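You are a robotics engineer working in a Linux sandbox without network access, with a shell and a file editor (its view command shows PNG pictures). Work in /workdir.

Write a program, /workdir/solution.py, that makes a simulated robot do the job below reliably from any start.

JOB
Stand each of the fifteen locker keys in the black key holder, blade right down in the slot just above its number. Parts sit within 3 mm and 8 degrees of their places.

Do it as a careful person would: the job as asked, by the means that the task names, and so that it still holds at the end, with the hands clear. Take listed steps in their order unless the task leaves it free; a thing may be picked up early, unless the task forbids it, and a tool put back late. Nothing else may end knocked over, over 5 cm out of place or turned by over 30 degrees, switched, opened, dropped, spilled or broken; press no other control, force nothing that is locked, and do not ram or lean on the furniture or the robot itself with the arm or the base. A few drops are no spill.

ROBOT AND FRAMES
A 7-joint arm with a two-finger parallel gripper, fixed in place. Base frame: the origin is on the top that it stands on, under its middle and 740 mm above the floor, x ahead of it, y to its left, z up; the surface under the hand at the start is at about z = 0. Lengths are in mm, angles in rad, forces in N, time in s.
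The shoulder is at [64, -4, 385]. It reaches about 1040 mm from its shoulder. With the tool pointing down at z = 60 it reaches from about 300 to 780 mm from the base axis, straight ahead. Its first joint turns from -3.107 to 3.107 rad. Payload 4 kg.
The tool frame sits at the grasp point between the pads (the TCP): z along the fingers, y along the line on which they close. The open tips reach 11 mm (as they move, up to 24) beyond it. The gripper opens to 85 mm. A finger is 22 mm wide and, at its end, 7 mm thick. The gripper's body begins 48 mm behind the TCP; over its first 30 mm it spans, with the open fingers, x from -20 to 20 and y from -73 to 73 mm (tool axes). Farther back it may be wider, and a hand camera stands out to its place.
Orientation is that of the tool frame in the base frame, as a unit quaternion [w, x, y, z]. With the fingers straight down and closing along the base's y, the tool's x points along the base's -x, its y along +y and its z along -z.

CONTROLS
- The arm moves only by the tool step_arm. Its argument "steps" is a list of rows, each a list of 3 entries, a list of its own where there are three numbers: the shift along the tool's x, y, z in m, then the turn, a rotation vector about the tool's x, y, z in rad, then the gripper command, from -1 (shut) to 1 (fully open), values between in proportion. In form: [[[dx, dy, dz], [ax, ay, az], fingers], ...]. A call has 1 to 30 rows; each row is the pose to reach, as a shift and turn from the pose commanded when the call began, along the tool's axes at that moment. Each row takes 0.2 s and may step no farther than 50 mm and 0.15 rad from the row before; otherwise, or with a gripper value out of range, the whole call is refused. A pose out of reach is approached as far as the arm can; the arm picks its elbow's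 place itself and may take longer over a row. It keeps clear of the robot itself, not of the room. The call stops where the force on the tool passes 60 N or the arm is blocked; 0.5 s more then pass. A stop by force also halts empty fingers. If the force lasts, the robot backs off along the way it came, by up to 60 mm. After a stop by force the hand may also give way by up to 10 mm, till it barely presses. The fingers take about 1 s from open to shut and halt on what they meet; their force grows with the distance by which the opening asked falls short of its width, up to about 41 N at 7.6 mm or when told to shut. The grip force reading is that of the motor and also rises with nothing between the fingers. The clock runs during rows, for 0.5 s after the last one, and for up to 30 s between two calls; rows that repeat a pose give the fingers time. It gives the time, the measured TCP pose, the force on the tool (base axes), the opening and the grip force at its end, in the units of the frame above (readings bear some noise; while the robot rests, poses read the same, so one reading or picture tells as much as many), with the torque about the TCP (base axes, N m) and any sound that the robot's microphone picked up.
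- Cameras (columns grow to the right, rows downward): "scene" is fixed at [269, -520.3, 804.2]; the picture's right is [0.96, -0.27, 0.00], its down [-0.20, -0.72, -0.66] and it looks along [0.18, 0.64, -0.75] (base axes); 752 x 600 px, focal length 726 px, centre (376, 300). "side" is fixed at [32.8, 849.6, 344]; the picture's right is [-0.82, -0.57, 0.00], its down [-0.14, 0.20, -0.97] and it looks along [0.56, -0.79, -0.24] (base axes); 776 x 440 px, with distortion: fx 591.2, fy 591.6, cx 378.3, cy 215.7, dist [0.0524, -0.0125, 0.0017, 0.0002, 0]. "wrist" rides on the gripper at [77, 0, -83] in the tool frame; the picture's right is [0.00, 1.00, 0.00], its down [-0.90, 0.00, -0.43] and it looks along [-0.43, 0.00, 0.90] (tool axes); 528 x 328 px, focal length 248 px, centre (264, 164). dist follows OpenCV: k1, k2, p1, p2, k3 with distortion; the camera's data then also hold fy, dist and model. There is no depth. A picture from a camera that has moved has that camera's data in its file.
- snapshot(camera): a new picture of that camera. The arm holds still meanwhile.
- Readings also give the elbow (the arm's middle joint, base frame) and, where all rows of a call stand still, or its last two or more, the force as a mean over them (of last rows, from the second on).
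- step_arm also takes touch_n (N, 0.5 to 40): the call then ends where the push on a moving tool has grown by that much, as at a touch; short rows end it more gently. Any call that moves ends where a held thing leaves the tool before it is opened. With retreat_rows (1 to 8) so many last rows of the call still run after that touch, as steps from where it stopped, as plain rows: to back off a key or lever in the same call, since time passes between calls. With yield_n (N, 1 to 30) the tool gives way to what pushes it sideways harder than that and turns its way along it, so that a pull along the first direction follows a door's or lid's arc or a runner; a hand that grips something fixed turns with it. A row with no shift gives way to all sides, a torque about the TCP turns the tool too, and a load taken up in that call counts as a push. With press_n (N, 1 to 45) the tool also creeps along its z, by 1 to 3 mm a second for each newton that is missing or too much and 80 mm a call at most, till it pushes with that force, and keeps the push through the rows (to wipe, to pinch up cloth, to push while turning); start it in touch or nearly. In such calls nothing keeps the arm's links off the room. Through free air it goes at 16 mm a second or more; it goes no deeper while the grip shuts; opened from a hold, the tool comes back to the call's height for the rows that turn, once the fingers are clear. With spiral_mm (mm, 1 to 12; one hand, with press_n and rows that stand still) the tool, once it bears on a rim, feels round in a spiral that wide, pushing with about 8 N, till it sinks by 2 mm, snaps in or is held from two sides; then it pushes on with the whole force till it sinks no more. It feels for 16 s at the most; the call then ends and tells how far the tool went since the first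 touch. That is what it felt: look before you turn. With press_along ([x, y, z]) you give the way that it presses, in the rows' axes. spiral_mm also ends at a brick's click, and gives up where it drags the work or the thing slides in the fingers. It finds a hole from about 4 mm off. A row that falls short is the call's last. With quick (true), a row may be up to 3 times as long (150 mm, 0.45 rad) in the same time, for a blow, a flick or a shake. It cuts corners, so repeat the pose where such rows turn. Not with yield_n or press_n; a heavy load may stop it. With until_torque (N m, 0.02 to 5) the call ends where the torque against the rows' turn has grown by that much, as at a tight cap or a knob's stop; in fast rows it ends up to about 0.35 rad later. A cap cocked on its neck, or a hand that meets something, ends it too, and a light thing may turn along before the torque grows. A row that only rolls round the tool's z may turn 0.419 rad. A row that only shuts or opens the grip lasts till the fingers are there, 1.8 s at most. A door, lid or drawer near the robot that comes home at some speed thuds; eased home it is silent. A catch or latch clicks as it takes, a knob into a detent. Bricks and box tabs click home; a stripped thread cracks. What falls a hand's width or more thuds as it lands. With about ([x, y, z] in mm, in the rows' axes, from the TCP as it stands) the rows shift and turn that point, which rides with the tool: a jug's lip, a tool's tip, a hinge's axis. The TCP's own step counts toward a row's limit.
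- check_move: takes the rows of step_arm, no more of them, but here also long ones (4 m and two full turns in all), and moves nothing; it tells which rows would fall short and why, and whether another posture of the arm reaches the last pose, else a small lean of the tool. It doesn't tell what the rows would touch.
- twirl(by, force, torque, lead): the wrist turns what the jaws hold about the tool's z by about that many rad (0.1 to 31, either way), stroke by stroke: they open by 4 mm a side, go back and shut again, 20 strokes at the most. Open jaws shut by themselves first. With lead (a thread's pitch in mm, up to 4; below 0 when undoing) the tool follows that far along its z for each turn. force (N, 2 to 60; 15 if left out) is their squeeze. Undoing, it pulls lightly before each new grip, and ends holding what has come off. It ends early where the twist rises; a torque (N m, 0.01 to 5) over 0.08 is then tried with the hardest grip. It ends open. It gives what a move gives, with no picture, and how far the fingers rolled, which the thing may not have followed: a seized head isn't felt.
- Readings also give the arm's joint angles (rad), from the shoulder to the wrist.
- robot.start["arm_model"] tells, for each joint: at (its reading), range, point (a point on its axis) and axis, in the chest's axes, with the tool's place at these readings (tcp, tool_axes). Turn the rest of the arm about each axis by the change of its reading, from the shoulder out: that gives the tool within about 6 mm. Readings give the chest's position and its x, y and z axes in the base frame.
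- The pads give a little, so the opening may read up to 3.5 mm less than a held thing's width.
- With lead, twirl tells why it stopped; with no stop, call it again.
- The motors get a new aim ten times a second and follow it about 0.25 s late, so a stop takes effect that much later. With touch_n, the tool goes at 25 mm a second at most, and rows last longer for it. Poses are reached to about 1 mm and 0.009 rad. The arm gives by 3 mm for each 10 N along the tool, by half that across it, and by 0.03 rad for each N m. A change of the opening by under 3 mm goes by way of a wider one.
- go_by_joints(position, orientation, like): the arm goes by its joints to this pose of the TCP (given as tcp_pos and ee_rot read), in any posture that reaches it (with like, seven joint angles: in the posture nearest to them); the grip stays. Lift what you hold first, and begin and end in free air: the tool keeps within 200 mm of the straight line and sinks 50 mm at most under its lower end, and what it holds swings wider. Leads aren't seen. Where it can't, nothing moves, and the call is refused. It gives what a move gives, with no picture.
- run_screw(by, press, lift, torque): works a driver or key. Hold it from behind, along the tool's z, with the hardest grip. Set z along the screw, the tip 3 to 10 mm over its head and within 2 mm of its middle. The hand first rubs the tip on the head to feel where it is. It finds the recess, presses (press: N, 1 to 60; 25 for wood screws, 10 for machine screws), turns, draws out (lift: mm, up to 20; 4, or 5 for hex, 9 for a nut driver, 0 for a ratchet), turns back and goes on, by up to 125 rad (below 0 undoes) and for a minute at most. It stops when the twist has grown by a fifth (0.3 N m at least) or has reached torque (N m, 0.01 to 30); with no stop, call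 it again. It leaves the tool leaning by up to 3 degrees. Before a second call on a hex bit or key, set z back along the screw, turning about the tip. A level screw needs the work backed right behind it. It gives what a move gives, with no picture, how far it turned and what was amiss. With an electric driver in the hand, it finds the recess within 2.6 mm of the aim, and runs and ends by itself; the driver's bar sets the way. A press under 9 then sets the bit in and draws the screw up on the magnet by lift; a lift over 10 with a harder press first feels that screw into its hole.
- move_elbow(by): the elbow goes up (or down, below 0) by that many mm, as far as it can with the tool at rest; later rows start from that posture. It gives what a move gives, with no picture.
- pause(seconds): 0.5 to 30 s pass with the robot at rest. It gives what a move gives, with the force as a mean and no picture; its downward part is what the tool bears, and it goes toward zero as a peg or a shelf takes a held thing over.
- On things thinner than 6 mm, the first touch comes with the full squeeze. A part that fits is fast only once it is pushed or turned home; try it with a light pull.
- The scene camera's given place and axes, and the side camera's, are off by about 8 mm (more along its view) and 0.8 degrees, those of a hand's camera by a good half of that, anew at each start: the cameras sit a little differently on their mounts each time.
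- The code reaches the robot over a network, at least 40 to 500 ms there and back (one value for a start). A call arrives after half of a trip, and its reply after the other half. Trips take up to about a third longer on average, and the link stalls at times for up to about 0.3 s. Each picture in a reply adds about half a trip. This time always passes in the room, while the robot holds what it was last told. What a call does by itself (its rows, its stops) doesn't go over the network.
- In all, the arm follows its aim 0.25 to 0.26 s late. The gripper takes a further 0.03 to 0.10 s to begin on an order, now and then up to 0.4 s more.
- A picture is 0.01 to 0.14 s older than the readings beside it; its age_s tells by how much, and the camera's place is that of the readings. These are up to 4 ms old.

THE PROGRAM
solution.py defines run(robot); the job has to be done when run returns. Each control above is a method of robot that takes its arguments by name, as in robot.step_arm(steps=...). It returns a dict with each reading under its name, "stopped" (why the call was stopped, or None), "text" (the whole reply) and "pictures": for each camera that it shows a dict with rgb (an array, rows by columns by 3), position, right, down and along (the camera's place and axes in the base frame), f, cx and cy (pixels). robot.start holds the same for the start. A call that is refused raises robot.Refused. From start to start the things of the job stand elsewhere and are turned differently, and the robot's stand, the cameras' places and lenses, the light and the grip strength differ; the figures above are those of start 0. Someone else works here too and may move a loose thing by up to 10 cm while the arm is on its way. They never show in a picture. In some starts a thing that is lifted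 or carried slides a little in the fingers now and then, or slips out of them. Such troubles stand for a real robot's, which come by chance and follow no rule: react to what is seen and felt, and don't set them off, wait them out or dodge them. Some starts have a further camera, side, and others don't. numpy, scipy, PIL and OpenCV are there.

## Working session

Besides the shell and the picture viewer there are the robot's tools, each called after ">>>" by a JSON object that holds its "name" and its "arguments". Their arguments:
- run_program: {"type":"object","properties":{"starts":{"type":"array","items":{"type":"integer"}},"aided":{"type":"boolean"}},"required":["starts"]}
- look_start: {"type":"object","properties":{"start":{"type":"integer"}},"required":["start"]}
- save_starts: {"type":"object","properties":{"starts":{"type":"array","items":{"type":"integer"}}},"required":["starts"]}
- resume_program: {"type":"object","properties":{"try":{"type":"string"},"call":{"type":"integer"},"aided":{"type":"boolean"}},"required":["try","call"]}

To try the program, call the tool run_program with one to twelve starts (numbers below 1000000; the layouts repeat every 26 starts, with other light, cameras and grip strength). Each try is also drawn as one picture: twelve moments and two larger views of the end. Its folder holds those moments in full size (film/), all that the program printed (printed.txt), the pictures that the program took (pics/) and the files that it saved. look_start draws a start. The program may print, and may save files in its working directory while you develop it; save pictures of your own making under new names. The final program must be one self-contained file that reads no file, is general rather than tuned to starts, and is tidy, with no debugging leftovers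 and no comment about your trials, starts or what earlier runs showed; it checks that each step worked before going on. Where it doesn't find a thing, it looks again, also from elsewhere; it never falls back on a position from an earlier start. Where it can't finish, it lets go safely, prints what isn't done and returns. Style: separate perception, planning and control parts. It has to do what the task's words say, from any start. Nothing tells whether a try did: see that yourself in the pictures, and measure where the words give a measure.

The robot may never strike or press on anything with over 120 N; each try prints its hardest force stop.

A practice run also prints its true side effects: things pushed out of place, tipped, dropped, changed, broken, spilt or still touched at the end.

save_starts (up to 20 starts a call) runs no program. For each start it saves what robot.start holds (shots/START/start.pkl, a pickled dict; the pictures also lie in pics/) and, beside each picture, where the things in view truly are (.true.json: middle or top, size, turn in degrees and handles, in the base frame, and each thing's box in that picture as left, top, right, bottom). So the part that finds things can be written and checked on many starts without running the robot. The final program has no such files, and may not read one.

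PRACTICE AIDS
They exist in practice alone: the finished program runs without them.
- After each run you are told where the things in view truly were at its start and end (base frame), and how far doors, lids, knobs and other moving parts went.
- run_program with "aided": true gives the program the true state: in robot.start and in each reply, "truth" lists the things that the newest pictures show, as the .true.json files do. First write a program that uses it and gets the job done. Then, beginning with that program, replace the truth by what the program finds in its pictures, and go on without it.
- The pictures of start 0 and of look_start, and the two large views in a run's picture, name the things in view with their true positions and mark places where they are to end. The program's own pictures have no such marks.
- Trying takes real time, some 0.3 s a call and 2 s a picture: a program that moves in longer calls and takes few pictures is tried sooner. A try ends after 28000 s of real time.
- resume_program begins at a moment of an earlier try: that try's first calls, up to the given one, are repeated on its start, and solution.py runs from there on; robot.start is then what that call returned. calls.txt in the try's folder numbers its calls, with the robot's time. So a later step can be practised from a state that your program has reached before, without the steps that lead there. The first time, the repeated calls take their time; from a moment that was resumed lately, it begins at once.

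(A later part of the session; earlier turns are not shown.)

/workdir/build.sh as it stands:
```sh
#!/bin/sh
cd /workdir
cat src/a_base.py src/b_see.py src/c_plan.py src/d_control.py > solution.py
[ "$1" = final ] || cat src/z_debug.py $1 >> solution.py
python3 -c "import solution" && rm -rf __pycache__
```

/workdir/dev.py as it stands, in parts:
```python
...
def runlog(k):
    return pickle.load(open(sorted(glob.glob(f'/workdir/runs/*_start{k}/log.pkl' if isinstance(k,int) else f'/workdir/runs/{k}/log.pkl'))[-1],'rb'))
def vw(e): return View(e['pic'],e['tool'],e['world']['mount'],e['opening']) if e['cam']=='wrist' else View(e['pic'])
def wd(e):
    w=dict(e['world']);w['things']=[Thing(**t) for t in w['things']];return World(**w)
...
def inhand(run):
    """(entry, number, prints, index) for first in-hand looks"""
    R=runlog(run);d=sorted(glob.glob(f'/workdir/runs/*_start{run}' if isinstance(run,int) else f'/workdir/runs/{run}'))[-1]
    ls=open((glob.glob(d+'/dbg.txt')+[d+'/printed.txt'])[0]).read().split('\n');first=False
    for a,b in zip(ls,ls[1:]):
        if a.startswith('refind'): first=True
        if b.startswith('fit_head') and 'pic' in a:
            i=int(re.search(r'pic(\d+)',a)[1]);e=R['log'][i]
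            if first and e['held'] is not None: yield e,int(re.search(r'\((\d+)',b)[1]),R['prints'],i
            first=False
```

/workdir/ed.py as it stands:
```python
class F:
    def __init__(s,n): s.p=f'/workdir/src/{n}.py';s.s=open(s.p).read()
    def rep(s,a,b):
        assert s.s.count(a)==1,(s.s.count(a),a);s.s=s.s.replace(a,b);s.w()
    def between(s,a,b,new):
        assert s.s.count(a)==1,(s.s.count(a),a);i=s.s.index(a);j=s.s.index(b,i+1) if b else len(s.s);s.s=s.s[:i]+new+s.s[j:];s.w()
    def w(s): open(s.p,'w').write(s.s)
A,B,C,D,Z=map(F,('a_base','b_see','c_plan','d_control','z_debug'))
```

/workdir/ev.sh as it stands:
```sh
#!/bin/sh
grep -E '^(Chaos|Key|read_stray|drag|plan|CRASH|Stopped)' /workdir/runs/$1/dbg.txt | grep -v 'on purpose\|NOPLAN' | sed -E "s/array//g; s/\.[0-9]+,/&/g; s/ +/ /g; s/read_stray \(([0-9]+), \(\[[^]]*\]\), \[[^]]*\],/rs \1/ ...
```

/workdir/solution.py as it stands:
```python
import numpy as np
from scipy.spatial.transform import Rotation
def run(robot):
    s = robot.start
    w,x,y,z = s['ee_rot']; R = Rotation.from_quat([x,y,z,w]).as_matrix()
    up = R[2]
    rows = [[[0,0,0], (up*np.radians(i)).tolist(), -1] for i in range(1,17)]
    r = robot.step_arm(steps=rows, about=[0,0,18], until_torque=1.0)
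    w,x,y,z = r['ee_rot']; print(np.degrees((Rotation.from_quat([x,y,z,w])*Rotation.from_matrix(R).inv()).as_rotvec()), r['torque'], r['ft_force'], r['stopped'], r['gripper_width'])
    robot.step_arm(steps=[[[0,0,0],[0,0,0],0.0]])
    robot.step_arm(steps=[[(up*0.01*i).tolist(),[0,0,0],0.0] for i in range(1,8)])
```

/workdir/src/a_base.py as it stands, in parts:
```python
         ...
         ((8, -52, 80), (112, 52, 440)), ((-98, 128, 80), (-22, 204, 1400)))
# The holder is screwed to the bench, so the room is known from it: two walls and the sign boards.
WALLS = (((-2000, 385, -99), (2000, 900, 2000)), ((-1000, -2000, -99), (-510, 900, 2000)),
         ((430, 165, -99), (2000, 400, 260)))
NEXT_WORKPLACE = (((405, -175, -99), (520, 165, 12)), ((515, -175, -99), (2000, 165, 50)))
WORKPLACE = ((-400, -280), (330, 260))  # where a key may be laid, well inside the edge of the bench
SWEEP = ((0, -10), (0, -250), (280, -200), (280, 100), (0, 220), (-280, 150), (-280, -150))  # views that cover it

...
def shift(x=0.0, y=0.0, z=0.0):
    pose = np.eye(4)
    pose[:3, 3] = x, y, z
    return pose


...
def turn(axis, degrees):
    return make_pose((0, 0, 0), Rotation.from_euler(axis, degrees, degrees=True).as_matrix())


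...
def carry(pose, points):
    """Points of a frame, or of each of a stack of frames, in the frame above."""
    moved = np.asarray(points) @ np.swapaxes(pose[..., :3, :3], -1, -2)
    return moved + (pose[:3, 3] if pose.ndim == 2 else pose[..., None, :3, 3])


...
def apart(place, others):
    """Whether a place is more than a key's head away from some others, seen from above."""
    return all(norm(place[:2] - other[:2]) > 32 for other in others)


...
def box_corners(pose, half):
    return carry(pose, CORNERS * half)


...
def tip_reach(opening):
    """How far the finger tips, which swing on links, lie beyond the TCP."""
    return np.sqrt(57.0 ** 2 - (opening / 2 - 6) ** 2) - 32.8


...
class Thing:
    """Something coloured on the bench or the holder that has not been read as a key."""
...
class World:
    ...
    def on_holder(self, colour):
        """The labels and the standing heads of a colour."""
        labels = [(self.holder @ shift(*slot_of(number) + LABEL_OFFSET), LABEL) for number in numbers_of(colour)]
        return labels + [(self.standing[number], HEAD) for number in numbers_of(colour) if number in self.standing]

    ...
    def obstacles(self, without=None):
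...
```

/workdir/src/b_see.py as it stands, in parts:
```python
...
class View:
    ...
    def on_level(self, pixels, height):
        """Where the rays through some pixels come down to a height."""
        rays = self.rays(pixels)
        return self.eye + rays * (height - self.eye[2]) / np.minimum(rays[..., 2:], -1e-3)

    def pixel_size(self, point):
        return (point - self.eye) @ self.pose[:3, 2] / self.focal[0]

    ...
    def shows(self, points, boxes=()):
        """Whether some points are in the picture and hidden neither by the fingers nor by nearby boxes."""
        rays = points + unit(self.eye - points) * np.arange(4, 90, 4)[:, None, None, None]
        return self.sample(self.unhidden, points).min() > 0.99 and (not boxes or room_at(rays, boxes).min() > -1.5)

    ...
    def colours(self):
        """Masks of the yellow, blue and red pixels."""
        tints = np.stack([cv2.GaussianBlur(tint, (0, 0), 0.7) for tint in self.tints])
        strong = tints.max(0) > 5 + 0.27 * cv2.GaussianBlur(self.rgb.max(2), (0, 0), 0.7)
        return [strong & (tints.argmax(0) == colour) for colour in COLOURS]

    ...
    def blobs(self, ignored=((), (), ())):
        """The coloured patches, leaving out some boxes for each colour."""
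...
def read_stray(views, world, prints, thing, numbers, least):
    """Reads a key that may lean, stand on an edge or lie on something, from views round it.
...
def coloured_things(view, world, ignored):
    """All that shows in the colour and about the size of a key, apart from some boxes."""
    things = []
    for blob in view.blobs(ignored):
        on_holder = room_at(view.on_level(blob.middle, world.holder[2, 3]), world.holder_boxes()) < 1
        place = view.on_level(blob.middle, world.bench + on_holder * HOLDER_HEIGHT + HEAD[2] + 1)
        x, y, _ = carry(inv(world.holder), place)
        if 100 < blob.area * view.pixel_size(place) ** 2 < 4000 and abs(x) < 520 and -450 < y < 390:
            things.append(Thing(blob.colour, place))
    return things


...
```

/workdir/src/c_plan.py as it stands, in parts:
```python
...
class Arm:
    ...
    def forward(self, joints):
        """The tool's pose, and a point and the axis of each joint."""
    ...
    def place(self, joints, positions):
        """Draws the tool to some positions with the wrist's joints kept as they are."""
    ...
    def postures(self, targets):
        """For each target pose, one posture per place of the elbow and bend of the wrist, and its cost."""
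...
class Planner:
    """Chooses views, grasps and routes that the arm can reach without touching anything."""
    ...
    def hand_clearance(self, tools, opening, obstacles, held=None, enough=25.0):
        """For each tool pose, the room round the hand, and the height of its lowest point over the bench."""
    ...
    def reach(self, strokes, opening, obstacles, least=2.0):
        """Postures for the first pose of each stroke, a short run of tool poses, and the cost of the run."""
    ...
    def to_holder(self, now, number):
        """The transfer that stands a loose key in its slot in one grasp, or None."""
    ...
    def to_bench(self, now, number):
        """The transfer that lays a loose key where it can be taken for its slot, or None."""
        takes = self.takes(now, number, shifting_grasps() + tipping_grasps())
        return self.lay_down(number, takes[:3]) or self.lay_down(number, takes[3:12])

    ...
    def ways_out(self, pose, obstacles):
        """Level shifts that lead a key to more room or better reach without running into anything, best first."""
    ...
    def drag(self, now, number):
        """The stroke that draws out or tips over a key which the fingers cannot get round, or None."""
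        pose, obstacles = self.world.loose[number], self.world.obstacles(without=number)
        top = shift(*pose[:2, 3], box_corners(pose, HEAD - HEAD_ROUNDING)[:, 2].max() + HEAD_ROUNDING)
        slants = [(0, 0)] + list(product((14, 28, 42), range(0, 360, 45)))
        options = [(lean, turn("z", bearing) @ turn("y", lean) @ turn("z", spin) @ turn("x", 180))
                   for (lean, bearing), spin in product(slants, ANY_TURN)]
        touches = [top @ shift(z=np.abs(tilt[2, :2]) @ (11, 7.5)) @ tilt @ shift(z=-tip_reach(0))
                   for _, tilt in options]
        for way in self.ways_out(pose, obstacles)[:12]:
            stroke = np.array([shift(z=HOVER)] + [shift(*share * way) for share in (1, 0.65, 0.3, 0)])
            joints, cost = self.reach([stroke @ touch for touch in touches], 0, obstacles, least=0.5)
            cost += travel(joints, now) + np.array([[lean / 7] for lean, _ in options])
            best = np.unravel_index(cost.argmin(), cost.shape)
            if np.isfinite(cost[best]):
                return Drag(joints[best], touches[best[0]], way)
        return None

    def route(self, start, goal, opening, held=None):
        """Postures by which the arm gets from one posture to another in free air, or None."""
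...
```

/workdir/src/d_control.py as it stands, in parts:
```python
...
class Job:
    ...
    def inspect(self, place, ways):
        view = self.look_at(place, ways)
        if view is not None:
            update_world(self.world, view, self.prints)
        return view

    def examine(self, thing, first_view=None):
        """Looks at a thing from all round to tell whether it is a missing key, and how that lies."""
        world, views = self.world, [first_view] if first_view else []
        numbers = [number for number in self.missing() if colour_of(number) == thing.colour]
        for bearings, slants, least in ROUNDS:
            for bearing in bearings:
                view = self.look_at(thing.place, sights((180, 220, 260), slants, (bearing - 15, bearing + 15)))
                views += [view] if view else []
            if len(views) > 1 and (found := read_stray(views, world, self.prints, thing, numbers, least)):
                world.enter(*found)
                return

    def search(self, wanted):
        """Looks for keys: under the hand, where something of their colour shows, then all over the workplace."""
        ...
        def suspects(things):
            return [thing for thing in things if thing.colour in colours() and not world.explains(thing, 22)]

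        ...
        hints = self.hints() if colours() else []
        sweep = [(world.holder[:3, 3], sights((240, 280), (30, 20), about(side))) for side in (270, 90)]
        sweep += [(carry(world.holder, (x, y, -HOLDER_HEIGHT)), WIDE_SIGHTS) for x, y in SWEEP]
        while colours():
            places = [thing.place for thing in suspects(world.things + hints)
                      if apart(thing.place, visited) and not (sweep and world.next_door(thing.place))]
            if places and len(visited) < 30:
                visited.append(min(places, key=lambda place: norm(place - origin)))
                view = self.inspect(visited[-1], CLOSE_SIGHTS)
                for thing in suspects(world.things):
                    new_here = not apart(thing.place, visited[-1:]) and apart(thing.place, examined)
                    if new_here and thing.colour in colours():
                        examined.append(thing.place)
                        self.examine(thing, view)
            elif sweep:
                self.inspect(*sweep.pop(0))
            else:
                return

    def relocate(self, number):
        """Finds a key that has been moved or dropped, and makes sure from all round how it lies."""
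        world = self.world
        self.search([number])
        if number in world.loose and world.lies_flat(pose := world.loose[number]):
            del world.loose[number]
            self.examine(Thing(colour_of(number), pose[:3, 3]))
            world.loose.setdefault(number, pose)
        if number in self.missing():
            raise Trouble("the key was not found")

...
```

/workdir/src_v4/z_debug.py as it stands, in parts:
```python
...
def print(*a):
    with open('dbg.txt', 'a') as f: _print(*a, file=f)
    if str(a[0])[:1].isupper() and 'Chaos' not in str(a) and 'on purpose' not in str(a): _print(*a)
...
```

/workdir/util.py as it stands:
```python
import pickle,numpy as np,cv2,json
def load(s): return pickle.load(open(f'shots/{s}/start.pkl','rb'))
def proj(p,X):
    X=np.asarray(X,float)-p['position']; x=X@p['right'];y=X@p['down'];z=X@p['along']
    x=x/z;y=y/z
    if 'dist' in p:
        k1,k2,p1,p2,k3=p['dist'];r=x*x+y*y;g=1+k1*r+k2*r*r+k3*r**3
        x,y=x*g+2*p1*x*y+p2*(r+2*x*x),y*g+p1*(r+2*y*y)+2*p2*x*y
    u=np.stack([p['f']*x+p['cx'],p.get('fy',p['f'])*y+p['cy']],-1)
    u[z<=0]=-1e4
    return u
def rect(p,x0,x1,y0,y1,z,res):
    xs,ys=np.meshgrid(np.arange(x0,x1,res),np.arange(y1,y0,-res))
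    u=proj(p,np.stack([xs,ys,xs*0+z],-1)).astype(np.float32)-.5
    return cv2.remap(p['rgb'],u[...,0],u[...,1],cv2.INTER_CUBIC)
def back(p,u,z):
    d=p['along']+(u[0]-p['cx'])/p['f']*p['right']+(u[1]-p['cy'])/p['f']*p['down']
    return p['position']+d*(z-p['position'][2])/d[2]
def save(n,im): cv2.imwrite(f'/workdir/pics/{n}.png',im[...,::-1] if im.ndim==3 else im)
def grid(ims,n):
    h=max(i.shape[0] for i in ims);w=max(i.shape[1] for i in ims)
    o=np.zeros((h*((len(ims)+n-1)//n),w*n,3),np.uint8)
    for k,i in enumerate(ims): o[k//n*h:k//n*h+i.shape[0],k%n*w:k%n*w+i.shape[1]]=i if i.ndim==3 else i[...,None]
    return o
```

>>> {"name": "resume_program", "arguments": {"try": "018_start43", "call": 81}}

```text
start 43: the program ran to its end; ended at 156 s after 3 calls; force stops 0; side effects: none; picture: runs/020_start43/film.png
truly, at the start (base frame, mm): locker one key middle [373.0, 108.0, 6.0], turned -149.0 degrees; locker two key middle [560.0, 398.0, 6.0], turned -147.0 degrees; locker three key middle [644.0, 369.0, 6.0], turned -126.0 degrees; locker four key middle [468.0, 297.0, 6.0], turned 116.0 degrees; locker five key middle [417.0, 39.0, 6.0], turned -133.0 degrees; locker six key middle [458.0, -41.0, 6.0], turned -150.0 degrees; locker seven key middle [831.0, 119.0, 6.0], turned -96.0 degrees; locker eight key middle [490.0, -119.0, 6.0], turned -124.0 degrees; locker nine key middle [786.0, 189.0, 6.0], turned -143.0 degrees; locker ten key middle [403.0, -94.0, 6.0], turned -130.0 degrees; locker eleven key middle [405.0, 221.0, 6.0], turned -63.0 degrees; locker twelve key middle [811.0, 363.0, 6.0], turned -114.0 degrees; locker thirteen key middle [288.0, 6.0, 6.0], turned -109.0 degrees; locker fourteen key middle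 [474.0, 190.0, 6.0], turned 141.0 degrees; locker fifteen key middle [829.0, 240.0, 6.0], turned -165.0 degrees; cable guard middle [315.0, -231.0, 20.0], turned -135.0 degrees
truly, at the end (base frame, mm): locker one key middle [373.0, 108.0, 6.0], turned -149.0 degrees; locker two key middle [560.0, 398.0, 6.0], turned -147.0 degrees; locker three key middle [644.0, 369.0, 6.0], turned -126.0 degrees; locker four key middle [468.0, 297.0, 6.0], turned 116.0 degrees; locker five key middle [578.0, 11.0, 35.0], turned -128.0 degrees; locker six key middle [458.0, -41.0, 6.0], turned -150.0 degrees; locker seven key middle [831.0, 119.0, 6.0], turned -96.0 degrees; locker eight key middle [490.0, -119.0, 6.0], turned -124.0 degrees; locker nine key middle [786.0, 189.0, 6.0], turned -143.0 degrees; locker ten key middle [403.0, -94.0, 6.0], turned -130.0 degrees; locker eleven key middle [405.0, 221.0, 6.0], turned -63.0 degrees; locker twelve key middle [811.0, 363.0, 6.0], turned -114.0 degrees; locker thirteen key middle [288.0, 6.0, 6.0], turned -109.0 degrees; locker fourteen key middle [474.0, 190.0, 6.0], turned 141.0 degrees; locker fifteen key middle [829.0, 240.0, 6.0], turned -165.0 degrees; cable guard middle [315.0, -231.0, 20.0], turned -135.0 degrees
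[-0.28646346 -0.23496441 15.76388214] [-0.25, -0.26, -0.28] [-3.2, -2.0, 4.7] None 28.6
```

```bash
cd /workdir && n=$(grep -n 'Key 14: the key was not' runs/019_start24/dbg.txt | cut -d: -f1); sed -n "$((n-60)),$((n))p" runs/019_start24/dbg.txt | grep 'update_world\|Chaos\|pic' | head -12 | cut -c1-150; echo; n=$(grep -n 'Key 5: the key was not' runs/019_start3/dbg.txt | head -1| cut -d: -f1); head -$n runs/019_start3/dbg.txt | grep -A200 Chaos | grep 'update_world\|Chaos\|read_stray\|scene' | sed 's/update_world (\[[^]]*\]//' | cut -c1-150
```

```text
  [727] pic127 wrist
  [730] pic128 wrist
  [733] pic129 wrist
  [737] pic130 wrist
update_world ([11, 12, 13, 14], [(0, [431.0, -144.0, -25.0])])
Chaos drop [ 13.49 -85.61  85.7 ]
  [749] pic131 wrist
update_world ([11, 12, 13], [(2, [56.0, -93.0, 7.0]), (0, [431.0, -144.0, -25.0])])
  [750] pic132 scene
  [753] pic133 wrist
update_world ([11, 12, 13], [(0, [431.0, -144.0, -25.0])])
  [756] pic134 wrist

Chaos drop [ 74.58 101.7  121.33]
, [])
  [60] pic18 scene
, [])
, [])
, [])
, [])
, [])
, [])
, [])
, [])
, [])
, [(0, [422.0, -144.0, -25.0])])
read_stray (4, array([  47.79, -151.94,    7.37]), [5], None)
read_stray (8, array([  47.79, -151.94,    7.37]), [5], None)
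read_stray (13, array([  47.79, -151.94,    7.37]), [5], None)
```

```bash
cd /workdir && cat > t.py <<'E'
from dev import *
L=runlog('019_start24')['log'];M=runlog('019_start3')['log']
i=[k for k,e in enumerate(M) if e['world'] and 5 in e['world']['loose'] and e['world']['loose'][5][1,3]<-600][0];print(i)
save('a',grid([np.array(e['pic']['rgb']) for e in (L[131],L[133],M[i-2],M[i-1])],2))
e=L[133];v=vw(e);w=wd(e)
for b in v.blobs([w.on_holder(c) for c in COLOURS]):
    p=v.on_level(b.middle,39);print(b.colour,carry(inv(w.holder),p),b.area*v.pixel_size(p)**2)
pickle.dump(M[i]['world'],open('wall.pkl','wb'))
E
python3 t.py
```

```text
Traceback (most recent call last):
  File "/workdir/t.py", line 3, in <module>
    i=[k for k,e in enumerate(M) if e['world'] and 5 in e['world']['loose'] and e['world']['loose'][5][1,3]<-600][0];print(i)
      ~~~~~~~~~~~~~~~~~~~~~~~~~~~~~~~~~~~~~~~~~~~~~~~~~~~~~~~~~~~~~~~~~~~~~~~~~~~~~~~~~~~~~~~~~~~~~~~~~~~~~~~~~~~^^^
IndexError: list index out of range
```

View /workdir/pics/a.png

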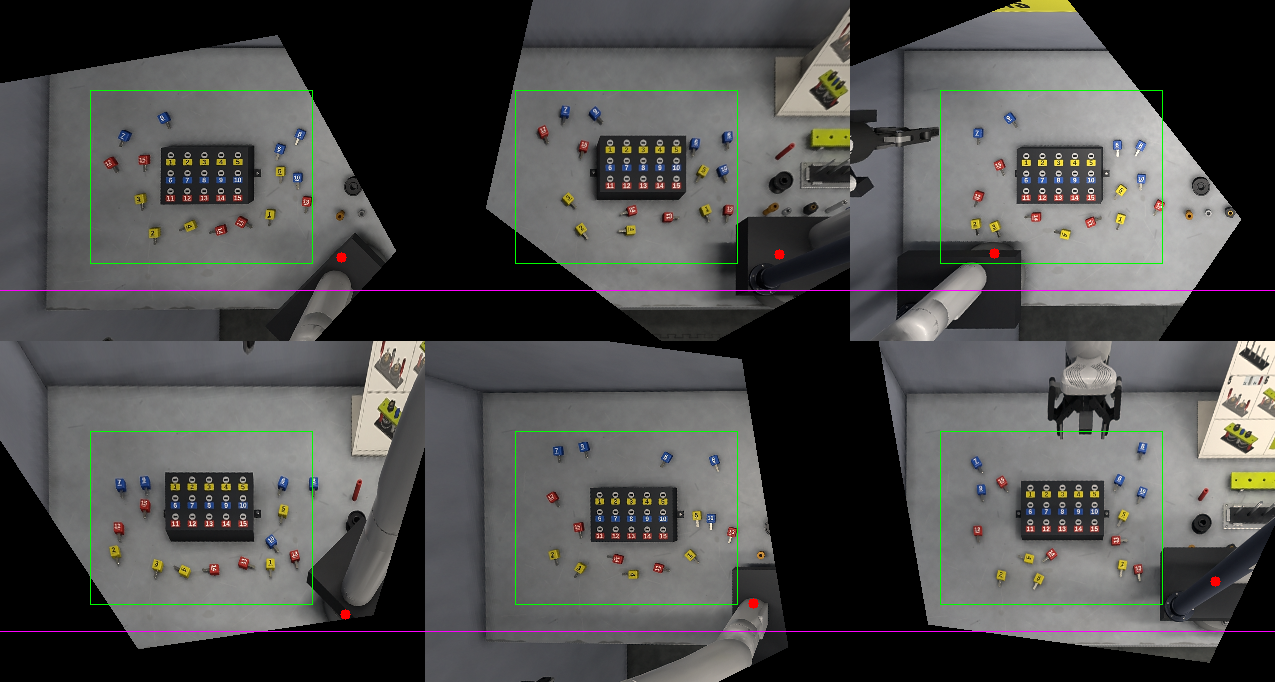

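```bash
cd /workdir && grep -B8 -m1 'read_stray (2' runs/019_start3/dbg.txt | sed 's/ q\[.*\]//' | cut -c1-220; cat > t.py <<'E'
from dev import *
L=runlog('019_start24')['log'];R=runlog('019_start3');M=R['log']
t=open('runs/019_start3/dbg.txt').read();i=int(re.findall(r'pic(\d+)',t[:t.index('read_stray (2')])[-1])
save('a',grid([np.array(e['pic']['rgb']) for e in (L[131],L[133],M[i-2],M[i])],2))
e=L[133];v=vw(e);w=wd(e)
for b in v.blobs([w.on_holder(c) for c in COLOURS]):
    p=v.on_level(b.middle,39);print(b.colour,carry(inv(w.holder),p),b.area*v.pixel_size(p)**2)
w=wd(M[i]);f=read_stray([vw(e) for e in M[i-1:i+1]],w,R['prints'],Thing(0,carry(w.holder,[-55,384,-25])),[5],.7)
pickle.dump((M[i]['world'],f[1]),open('wall.pkl','wb'))
E
python3 t.py
```

```text
  [179] go_b t326.8 p[656.   98.8 573.2] f[-0.2 -0.3 -0.3] w70.1 dq 0.02 c107 
  [180] go_b t329.8 p[ 728.2 -300.9  368.4] f[-0.6  0.3  0.7] w70.1 dq 0.00 c103 
  [181] go_b t332.2 p[ 410.9 -616.4  104.4] f[-0.1 -0.7  0.5] w70.1 dq 0.05 c97 
  [182] go_b t333.1 p[ 411.  -616.1  102.7] f[-0.3  0.2 -0.1] w70.1 dq 0.01 c97 
  [184] pic50 wrist
  [185] go_b t338.2 p[ 455.8 -603.5  121.3] f[0.4 0.2 0.2] w70.1 dq 0.04 c106 
  [186] go_b t340.7 p[ 501.8 -589.4   89.8] f[-0.2 -0.2 -0.3] w70.1 dq 0.04 c105 
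  [188] pic51 wrist
read_stray (2, array([ 527.4 , -679.53,    6.37]), [5], (5, 'mid', array([ 515.32, -682.96,    6.37]), 'inholder', array([-55.69, 384.34, -26.  ]), 'up', array([0., 0., 1.])))
2 [  27.23 -199.86    6.9 ] 648.9316213607754
2 [ 240.08 -121.69    6.9 ] 761.3430752856748
2 [ 56.18 -93.33   6.9 ] 99.12263849174718
2 [ 70.69 -75.6    6.9 ] 45.44696608946197
2 [ 52.56 -63.72   6.9 ] 49.75121699418934
```

View /workdir/pics/a.png

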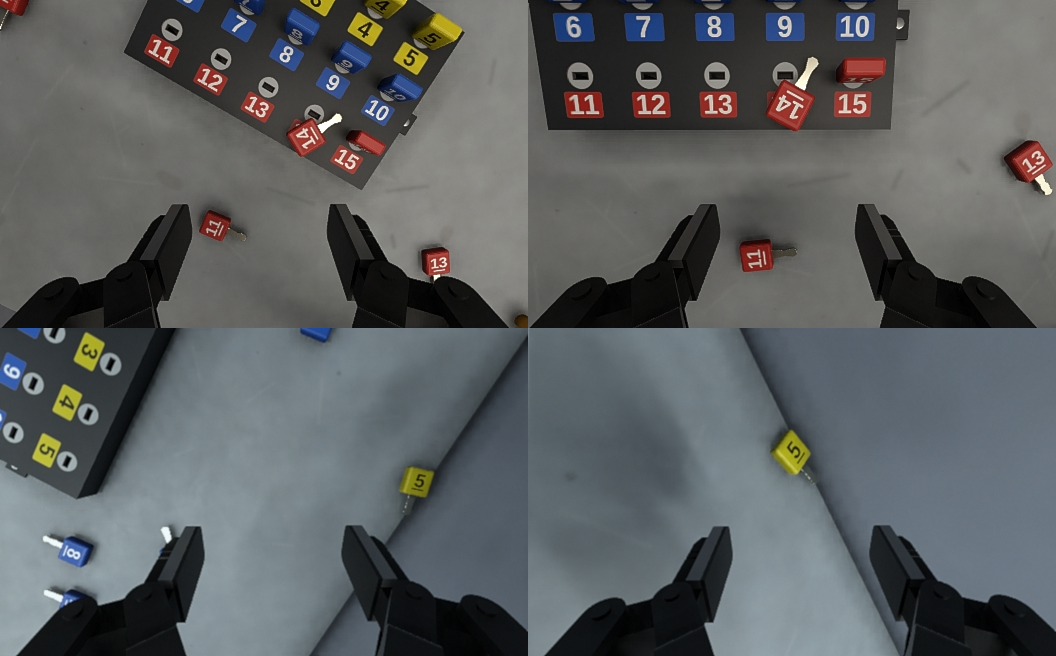

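```bash
cd /workdir && python3 - <<'E'
from ed import *
A.between('''# The holder is screwed to the bench''','''NEXT_WORKPLACE =''','''# The holder is screwed to the bench, so the room is known from it: two walls and the sign boards.
# The walls are padded but for their feet, where the finger tips may have to fetch a key.
WALLS = (((-2000, 398, -99), (2000, 900, 15)), ((-2000, 385, 15), (2000, 900, 2000)),
         ((-1000, -2000, -99), (-517, 900, 15)), ((-1000, -2000, 15), (-508, 900, 2000)),
         ((430, 165, -99), (2000, 400, 260)))
''')
B.rep("abs(x) < 520 and -450 < y < 390","abs(x) < 525 and -455 < y < 410")
D.between('''                view = self.inspect(visited[-1], CLOSE_SIGHTS)''','''    def relocate''','''                view = self.inspect(visited[-1], CLOSE_SIGHTS)
            elif sweep:
                view = self.inspect(*sweep.pop(0))
            else:
                return
            for thing in suspects(world.things):
                if thing.colour in colours() and not apart(thing.place, visited) and apart(thing.place, examined):
                    examined.append(thing.place)
                    self.examine(thing, [view] if view and view.shows(thing.place[None]) else [])

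''')
D.rep('''    def examine(self, thing, first_view=None):''','''    def examine(self, thing, views=()):''')
D.rep("world, views = self.world, [first_view] if first_view else []","world, views = self.world, list(views)")
E
cat > t.py <<'E'
from dev import *
W,K=pickle.load(open('wall.pkl','rb'));w=wd({'world':W});w.things=[];d=load(3);arm=Arm(d);P=Planner(arm,w);q=np.array(d['joint angles'])
for name,pose in [('real',K)]+[((x,y,a),w.holder@shift(x,y,-26)@turn('z',a)) for x,y,a in ((-55,384,0),(-200,384,90),(150,380,45),(0,360,180),(-300,384,0),(-400,370,20),(-502,0,0),(-502,-200,90))]:
    w.loose[5]=pose;t0=time.time();t=P.to_holder(q,5) or P.to_bench(q,5);dr=None if t else P.drag(q,5)
    print(name,round(norm(pose[:2,3]-(60,0))),'grasp' if t else dr and (dr.touch[:3,2],dr.way, P.route(q,dr.joints,0) is not None),round(time.time()-t0,1))
E
python3 t.py
```

```text
real 824 None 1.2
(-55, 384, 0) 824 None 1.3
(-200, 384, 90) 913 None 0.7
(150, 380, 45) 724 None 2.3
(0, 360, 180) 773 grasp 0.0
(-300, 384, 0) 983 None 0.3
(-400, 370, 20) 1048 None 0.3
(-502, 0, 0) 958 None 0.3
(-502, -200, 90) 916 None 0.9
```

```bash
cd /workdir && cat > t2.py <<'E'
from dev import *
W,K=pickle.load(open('wall.pkl','rb'));w=wd({'world':W});w.things=[];d=load(3);arm=Arm(d);P=Planner(arm,w);q=np.array(d['joint angles'])
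w.loose[5]=pose=K;obstacles=w.obstacles(without=5)
print(np.array(P.ways_out(pose,obstacles)[:5]))
top = shift(*pose[:2, 3], box_corners(pose, HEAD - HEAD_ROUNDING)[:, 2].max() + HEAD_ROUNDING)
for lean in (14,28,42,56):
    options = [(lean, turn("z", bearing) @ turn("y", lean) @ turn("z", spin) @ turn("x", 180)) for bearing, spin in product(range(0,360,45), ANY_TURN)]
    T=np.array([top @ shift(z=np.abs(tilt[2, :2]) @ (11, 7.5)) @ tilt @ shift(z=-tip_reach(0)) for _, tilt in options])
    for h in (0,55):
        r=P.hand_clearance(shift(z=h)@T,0,obstacles)[0];c=np.isfinite(arm.postures(shift(z=h)@T)[1]).any(1);print(lean,h,r.max(),c.sum(),(c&(r>.5)).sum())
E
python3 t2.py
```

```text
[[ -44.44  164.09    0.  ]
 [ -85.4   146.99    0.  ]
 [  -0.46  170.      0.  ]
 [-120.53  119.88    0.  ]
 [ -31.37  115.83    0.  ]]
14 0 -27.77496686638034 0 0
14 55 -27.77496686638034 0 0
28 0 1.2284978471208774 24 1
28 55 -9.075998607655862 24 0
42 0 5.46182620640252 26 5
42 55 -5.385317956386643 36 0
56 0 9.432989640416622 36 15
56 55 -3.567010359583321 36 0
```

```bash
cd /workdir && python3 - <<'E'
from ed import *
C.rep('''            stroke = np.array([shift(z=HOVER)] + [shift(*share * way) for share in (1, 0.65, 0.3, 0)])
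            joints, cost = self.reach([stroke @ touch for touch in touches], 0, obstacles, least=0.5)''',
'''            stroke = np.array([shift(*share * way) for share in (1, 0.65, 0.3, 0)])
            strokes = [[shift(z=HOVER / 2) @ touch @ shift(z=-HOVER / 2), *stroke @ touch] for touch in touches]
            joints, cost = self.reach(strokes, 0, obstacles, least=0.5)''')
C.rep("product((14, 28, 42), range(0, 360, 45))","product((14, 28, 42, 56), range(0, 360, 45))")
C.rep("self.ways_out(pose, obstacles)[:12]","self.ways_out(pose, obstacles)[:24]")
E
python3 t.py; grep -m1 -B3 -A3 'Key 5: dropped' runs/019_start3/dbg.txt | cut -c1-90
```

```text
real 824 (array([-0.  , -0.67, -0.74]), array([-44.44, 164.09,   0.  ]), True) 0.3
(-55, 384, 0) 824 (array([-0.  , -0.67, -0.74]), array([-44.44, 164.09,   0.  ]), True) 0.3
(-200, 384, 90) 913 (array([ 0.59, -0.59, -0.56]), array([-120.53,  119.88,    0.  ]), True) 0.2
(150, 380, 45) 724 (array([ 0.  , -0.47, -0.88]), array([-85.4 , 146.99,   0.  ]), True) 0.4
(0, 360, 180) 773 grasp 0.0
(-300, 384, 0) 983 (array([ 0.59, -0.59, -0.56]), array([-44.44, 164.09,   0.  ]), True) 0.2
(-400, 370, 20) 1048 None 0.7
(-502, 0, 0) 958 (array([ 0.83, -0.  , -0.56]), array([-120.53,  119.88,    0.  ]), True) 0.3
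(-502, -200, 90) 916 (array([ 0.83, -0.  , -0.56]), array([-170.  ,   -0.46,    0.  ]), True) 0.2
  [51] go_b t82.8 p[ 406.6 -398.9  145.3] f[0.4 0.2 0.5] w28.2 dq 0.04 c75 q[-0.42  1.23  
  [52] step t85.0 p[ 395.7 -397.   153.7] f[-0.4  0.  -0.2] w0.1  c69 q[-0.43  1.21  0.03 
Chaos drop [ 74.58 101.7  121.33]
Key 5: dropped on purpose
  [53] step t85.8 p[ 394.4 -396.4  158.8] f[0.1 0.1 0. ] w0.1  c66 q[-0.43  1.2   0.04  2.
  [54] step t87.5 p[ 394.4 -396.4  158.7] f[ 0.7 -0.4  0.1] w70.3  c66 q[-0.43  1.2   0.04
  [55] go_b t91.4 p[ 401.4 -381.3  165.1] f[-0.7 -0.2  0. ] w70.3 dq 0.04 c102 q[-0.32  1.
```

```bash
cd /workdir && cat > src/res.py <<'E'

_run2 = run
def run(robot):
    s = dict(robot.start)
    s['pictures'] = {c: robot.snapshot(camera=c)['pictures'][c] for c in ('scene', 'wrist')}
    if 'arm_model' not in s: s['arm_model'] = ARM_MODEL
    class R:
        start = s
        def __getattr__(self, n): return getattr(robot, n)
    _run2(R())
E
python3 -c "
from util import load
import numpy as np
print('ARM_MODEL =',{k:(np.array(v).tolist()) for k,v in load(3)['arm_model'].items()})" >> src/res.py; ./build.sh src/res.py
```

```text
(no output)
```

>>> {"name": "resume_program", "arguments": {"try": "019_start3", "call": 54}}

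```text
start 3: the program ran to its end; ended at 1454 s after 784 calls; force stops 0; side effects: none; picture: runs/021_start3/film.png
truly, at the start (base frame, mm): locker one key middle [288.0, -148.0, 6.0], turned -136.0 degrees; locker two key middle [748.0, -182.0, 6.0], turned 171.0 degrees; locker three key middle [620.0, -75.0, 6.0], turned -151.0 degrees; locker four key middle [476.0, -99.0, 6.0], turned 91.0 degrees; locker five key middle [280.0, -291.0, 6.0], turned -178.0 degrees; locker six key middle [322.0, -478.0, 6.0], turned 135.0 degrees; locker seven key middle [773.0, -365.0, 6.0], turned 162.0 degrees; locker eight key middle [263.0, -371.0, 6.0], turned -176.0 degrees; locker nine key middle [608.0, -487.0, 6.0], turned -171.0 degrees; locker ten key middle [201.0, -397.0, 6.0], turned -176.0 degrees; locker eleven key middle [362.0, -119.0, 6.0], turned -107.0 degrees; locker twelve key middle [771.0, -273.0, 6.0], turned -147.0 degrees; locker thirteen key middle [151.0, -232.0, 6.0], turned 160.0 degrees; locker fourteen key middle [547.0, -161.0, 6.0], turned 93.0 degrees; locker fifteen key middle [680.0, -172.0, 6.0], turned 153.0 degrees
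truly, at the end (base frame, mm): locker one key middle [574.0, -351.0, 35.0], turned -180.0 degrees; locker two key middle [522.0, -351.0, 35.0], turned 180.0 degrees; locker three key middle [470.0, -351.0, 35.0], turned -180.0 degrees; locker four key middle [418.0, -351.0, 35.0], turned -180.0 degrees; locker five key middle [366.0, -351.0, 35.0], turned 180.0 degrees; locker six key middle [574.0, -295.0, 35.0], turned 180.0 degrees; locker seven key middle [522.0, -295.0, 35.0], turned 0.0 degrees; locker eight key middle [470.0, -295.0, 35.0], turned -180.0 degrees; locker nine key middle [418.0, -295.0, 35.0], turned -180.0 degrees; locker ten key middle [366.0, -295.0, 35.0], turned 180.0 degrees; locker eleven key middle [574.0, -239.0, 35.0], turned -180.0 degrees; locker twelve key middle [522.0, -239.0, 35.0], turned 180.0 degrees; locker thirteen key middle [470.0, -239.0, 35.0], turned 180.0 degrees; locker fourteen key middle [418.0, -239.0, 35.0], turned 180.0 degrees; locker fifteen key middle [366.0, -239.0, 35.0], turned -180.0 degrees; brass bush middle [50.0, -156.0, 14.0], turned 180.0 degrees
Key 2: the key slipped out of the fingers
Key 7: the key slipped out of the fingers
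Key 12: the key slipped out of the fingers
All keys stand in their slots.
real 1867.8226013183594 cpu 145.6324002
```

```bash
cd /workdir && ./ev.sh 021_start3 | head -20; grep -A10 '^drag' runs/021_start3/dbg.txt | sed 's/ q\[.*\]//' | cut -c1-130 | head -24
```

```text
rs 4 None
rs 8 None
rs 13 None
rs 2 5 -56 384 -26 up 0. 0. 1.
drag -0. -0.67 -0.74 -44 164 0. 
rs 2 5 -53 374 -26 up 0. 0. 1.
drag 0. -0.47 -0.88 -44 164 0. 
rs 2 5 -49 360 -26 up 0. 0. 1.
drag 0. -0.47 -0.88 -44 164 0. 
rs 3 5 -46 350 -26 up 0. 0. 1.
drag 0. -0.47 -0.88 -44 164 0. 
rs 3 5 -42 334 -26 up 0. 0. 1.
plan KEY 5 bench w30 spin90 lean24
plan KEY 5 holder w28 spin-0 lean28
plan KEY 1 holder w28 spin-0 lean32
plan KEY 4 holder w28 spin-0 lean28
plan KEY 3 holder w28 spin-0 lean32
plan KEY 2 bench w28 spin-0 lean-16
Key 2: the key slipped out of the fingers
rs 3 2 -274 -111 -26 up 0. 0. 1.
drag (array([-0.  , -0.67, -0.74]), array([-44.16, 164.17,   0.  ]))
  [158] step t387.9 p[ 501.6 -589.2   90.4] f[-0.7 -0.2 -0.2] w0.0  c105 
  [159] go_b t389.9 p[ 526.9 -644.9   86.3] f[-0.3  0.2  0.6] w0.0 dq 0.02 c113 
  [160] step t392.3 p[ 527.7 -663.4   46.6] f[ 0.1  0.5 -0.5] w0.0  c88 
  [161] step t394.5 p[ 527.7 -664.3   37.4] f[ 0.1 -0.1  0.2] w0.0  c78 STOP stopped in row 8: the force on the tool changed by as
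  [162] step t395.3 p[ 527.8 -664.7   37.4] f[-0.8  0.6  4.5] w0.0  c78 
  [163] step t402.8 p[ 483.2 -499.4   30.8] f[-0.4 -0.8 -0.3] w0.0  c72 
  [164] step t404.6 p[ 510.  -487.6  113.7] f[-0.1  0.7 -0.2] w0.0  c104 
  [165] step t406.4 p[ 510.  -487.6  113.5] f[-0.7  0.6  0.5] w70.4  c104 
  [166] go_b t409.8 p[ 505.6 -439.8  176.8] f[ 0.3  0.3 -0.9] w70.4 dq 0.02 c105 
  [168] pic44 wrist
--
drag (array([ 0.  , -0.47, -0.88]), array([-44.16, 164.17,   0.  ]))
  [200] step t465.6 p[ 499.9 -580.    90.3] f[ 0.  -0.4 -0.4] w0.1  c105 
  [201] go_b t469.0 p[ 507.3 -602.    89.8] f[-1.   0.6  0.3] w0.1 dq 0.01 c112 
  [202] go_b t471.4 p[ 516.4 -624.2   90.7] f[ 0.4  0.5 -0.8] w0.1 dq 0.04 c98 
  [203] go_b t473.7 p[ 524.3 -645.6   89.9] f[ 0.1 -0.8 -0.6] w0.1 dq 0.02 c92 
  [204] step t476.1 p[ 524.  -658.8   46.2] f[-0.2  0.4 -0.8] w0.1  c78 
  [205] step t478.2 p[ 525.2 -659.6   38.2] f[-0.4 -0.2  0.6] w0.1  c78 STOP stopped in row 8: the force on the tool changed by as
  [206] step t479.0 p[ 525.1 -659.7   38.1] f[-0.6  1.3  5.1] w0.1  c78 
  [207] step t486.4 p[ 479.5 -495.    32.9] f[-0.1 -0.2 -0.8] w0.1  c109 
  [208] step t488.2 p[ 479.5 -494.1  120. ] f[ 0.1  0.  -0.3] w0.1  c106 
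  [209] step t490.0 p[ 480.1 -493.8  120.4] f[-0.5  0.3 -0.9] w69.9  c106 
--
```

```bash
cd /workdir && cat > t2.py <<'E'
from dev import *
arm=Arm(load(3));ls=open('runs/021_start3/dbg.txt').read().split('\n')
for i,l in enumerate(ls):
    if l.startswith('drag'):
        m=next(x for x in ls[i:] if 'STOP' in x);q=np.array(re.search(r'q\[(.*?)\]',m)[1].split(),float);print(arm.forward(q)[0][2],m[:12])
E
python3 t2.py; for r in 013_start1 013_start33 013_start34 013_start38 014_start1 014_start33 014_start34 014_start38 019_start7 019_start24 019_start18; do ./ev.sh $r | grep -B1 -A1 '^drag' | grep -v '^--' | tr '\n' '|' ; done; echo; cat src/p3.py
```

```text
[ 0.58  0.33 -0.74 34.93]   [161] step
[-0.46  0.01 -0.89 39.06]   [205] step
[-0.4   0.24 -0.89 36.14]   [227] step
[-0.4   0.23 -0.88 35.42]   [253] step
rs 5 8 -25 35 6.24 up -0. -0.02 1. |drag -0. 0. -1. -53 14 0. |rs 5 8 -7.87 -1.5 6.12 up 0.02 -0.01 1. |rs 5 12 -66 -26 5.79 up -0. -0. 1.|drag -0. -0. -1. -55 -0.07 0. |rs 5 12 -35 -60 5.85 up -0.01 0. 1. |rs 5 11 -99 24 14 up -1. -0.01 0.04|drag 0. -0. -1. 21 82 0. |rs 5 None|rs 5 5 157 -45 -16 up -0.01 -1. 0. |drag 0. -0. -1. -47 -27 0. |rs 4 5 189 -37 -26 up 0. 0. 1.|

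def run(robot):
    r = _Robot(robot); j = Job(r); h = j.hand
    for view in j.measure_holder(): update_world(j.world, view, j.prints)
    w = j.world
    ns = sorted(w.loose, key=lambda n: abs(norm(w.loose[n][:2, 3]) - 520))
    tests = [(0, 0, 4), (0, 0, 10), (14, 0, 6), (14, 90, 6), (28, 45, 6), (40, 90, 6), (0, 0, 0), (0, 0, 2)]
    for n, (lean, spin, force) in zip(ns, tests):
      try:
        pose = w.loose[n]; b = np.degrees(np.arctan2(-pose[1, 3], -pose[0, 3]))
        tilt = turn("z", b) @ turn("y", lean) @ turn("z", spin) @ turn("x", 180)
        touch = shift(*pose[:2, 3], w.bench + 12) @ shift(z=np.abs(tilt[2, :2]) @ (11, 7.5)) @ tilt @ shift(z=-tip_reach(0))
        way = 40 * unit(j.planner.ways_out(pose, w.obstacles(n))[0])
        q, c = j.planner.reach([[shift(z=55) @ touch, touch]], 0, w.obstacles(n), .5); c += travel(q, h.joints)
        if not np.isfinite(c.min()): _print('skip', n); continue
        h.set_jaws(0); j.go_to(q[0, c[0].argmin()])
        h.move(shift(z=8) @ touch, touch=4.); h.move(shift(z=-7) @ touch, touch=3., pace=2.)
        dz = h.tool[2, 3] - touch[2, 3]; Rt = h.aim[:3, :3].T
        if force:
            rows = [[[0, 0, 0], [0, 0, 0], -1]] * 4 + [[(Rt @ way / 1000 * i / 8).tolist(), [0, 0, 0], -1] for i in range(1, 9)]
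            x = r.step_arm(steps=rows, press_n=force, press_along=(Rt @ (0, 0, -1)).tolist()); h.note(x, None)
        else:
            h.move(shift(z=-3.5) @ h.tool, touch=None); h.move(shift(*way) @ h.aim, touch=15., pace=5.); x = r.pause(seconds=.5)
        went = h.tool[:3, 3] - touch[:3, 3]
        j.back_off(); del w.loose[n]; j.inspect(pose[:3, 3])
        _print(n, lean, spin, force, 'dz', round(dz, 1), 'way', way, 'went', went, 'f', x['ft_force'], x['stopped'], 'moved', (w.loose[n] - pose)[:3, 3], offset(pose, w.loose[n])[5].round())
      except Exception as e: _print(n, repr(e))
```

```bash
cd /workdir && cp -r src src_v5 && export OMP_NUM_THREADS=1; (python3 simplan.py 'range(13)' > o1 2>&1 & python3 simplan.py 'range(13,26)' > o2 2>&1; wait); cat o1 o2 | grep -c ' ok '; grep -o '[0-9]*:FAIL[^ ]*\|NOROUTE' o1 o2; ./build.sh final && wc -l solution.py && python3 - <<'E'
import ast,re
src=open('solution.py').read();t=ast.parse(src)
names=set()
for n in ast.walk(t):
    if isinstance(n,(ast.FunctionDef,ast.ClassDef)): names.add(n.name)
for n in t.body:
    if isinstance(n,ast.Assign): names|={x.id for x in n.targets}
    if isinstance(n,(ast.Import,ast.ImportFrom)): names|={(a.asname or a.name) for a in n.names}
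print('unused:',[n for n in names if len(re.findall(r'\b'+n+r'\b',src))<2])
for f in ast.walk(t):
    if isinstance(f,ast.FunctionDef):
        loads={x.id for x in ast.walk(f) if isinstance(x,ast.Name) and isinstance(x.ctx,ast.Load)}
        st={x.id for x in ast.walk(f) if isinstance(x,ast.Name) and isinstance(x.ctx,ast.Store)}|{a.arg for a in f.args.args}
        if u:=st-loads-{'_','self'}: print(f.name,u)
E
awk 'length>120' solution.py
```

```text
26
1675 solution.py
unused: []
```

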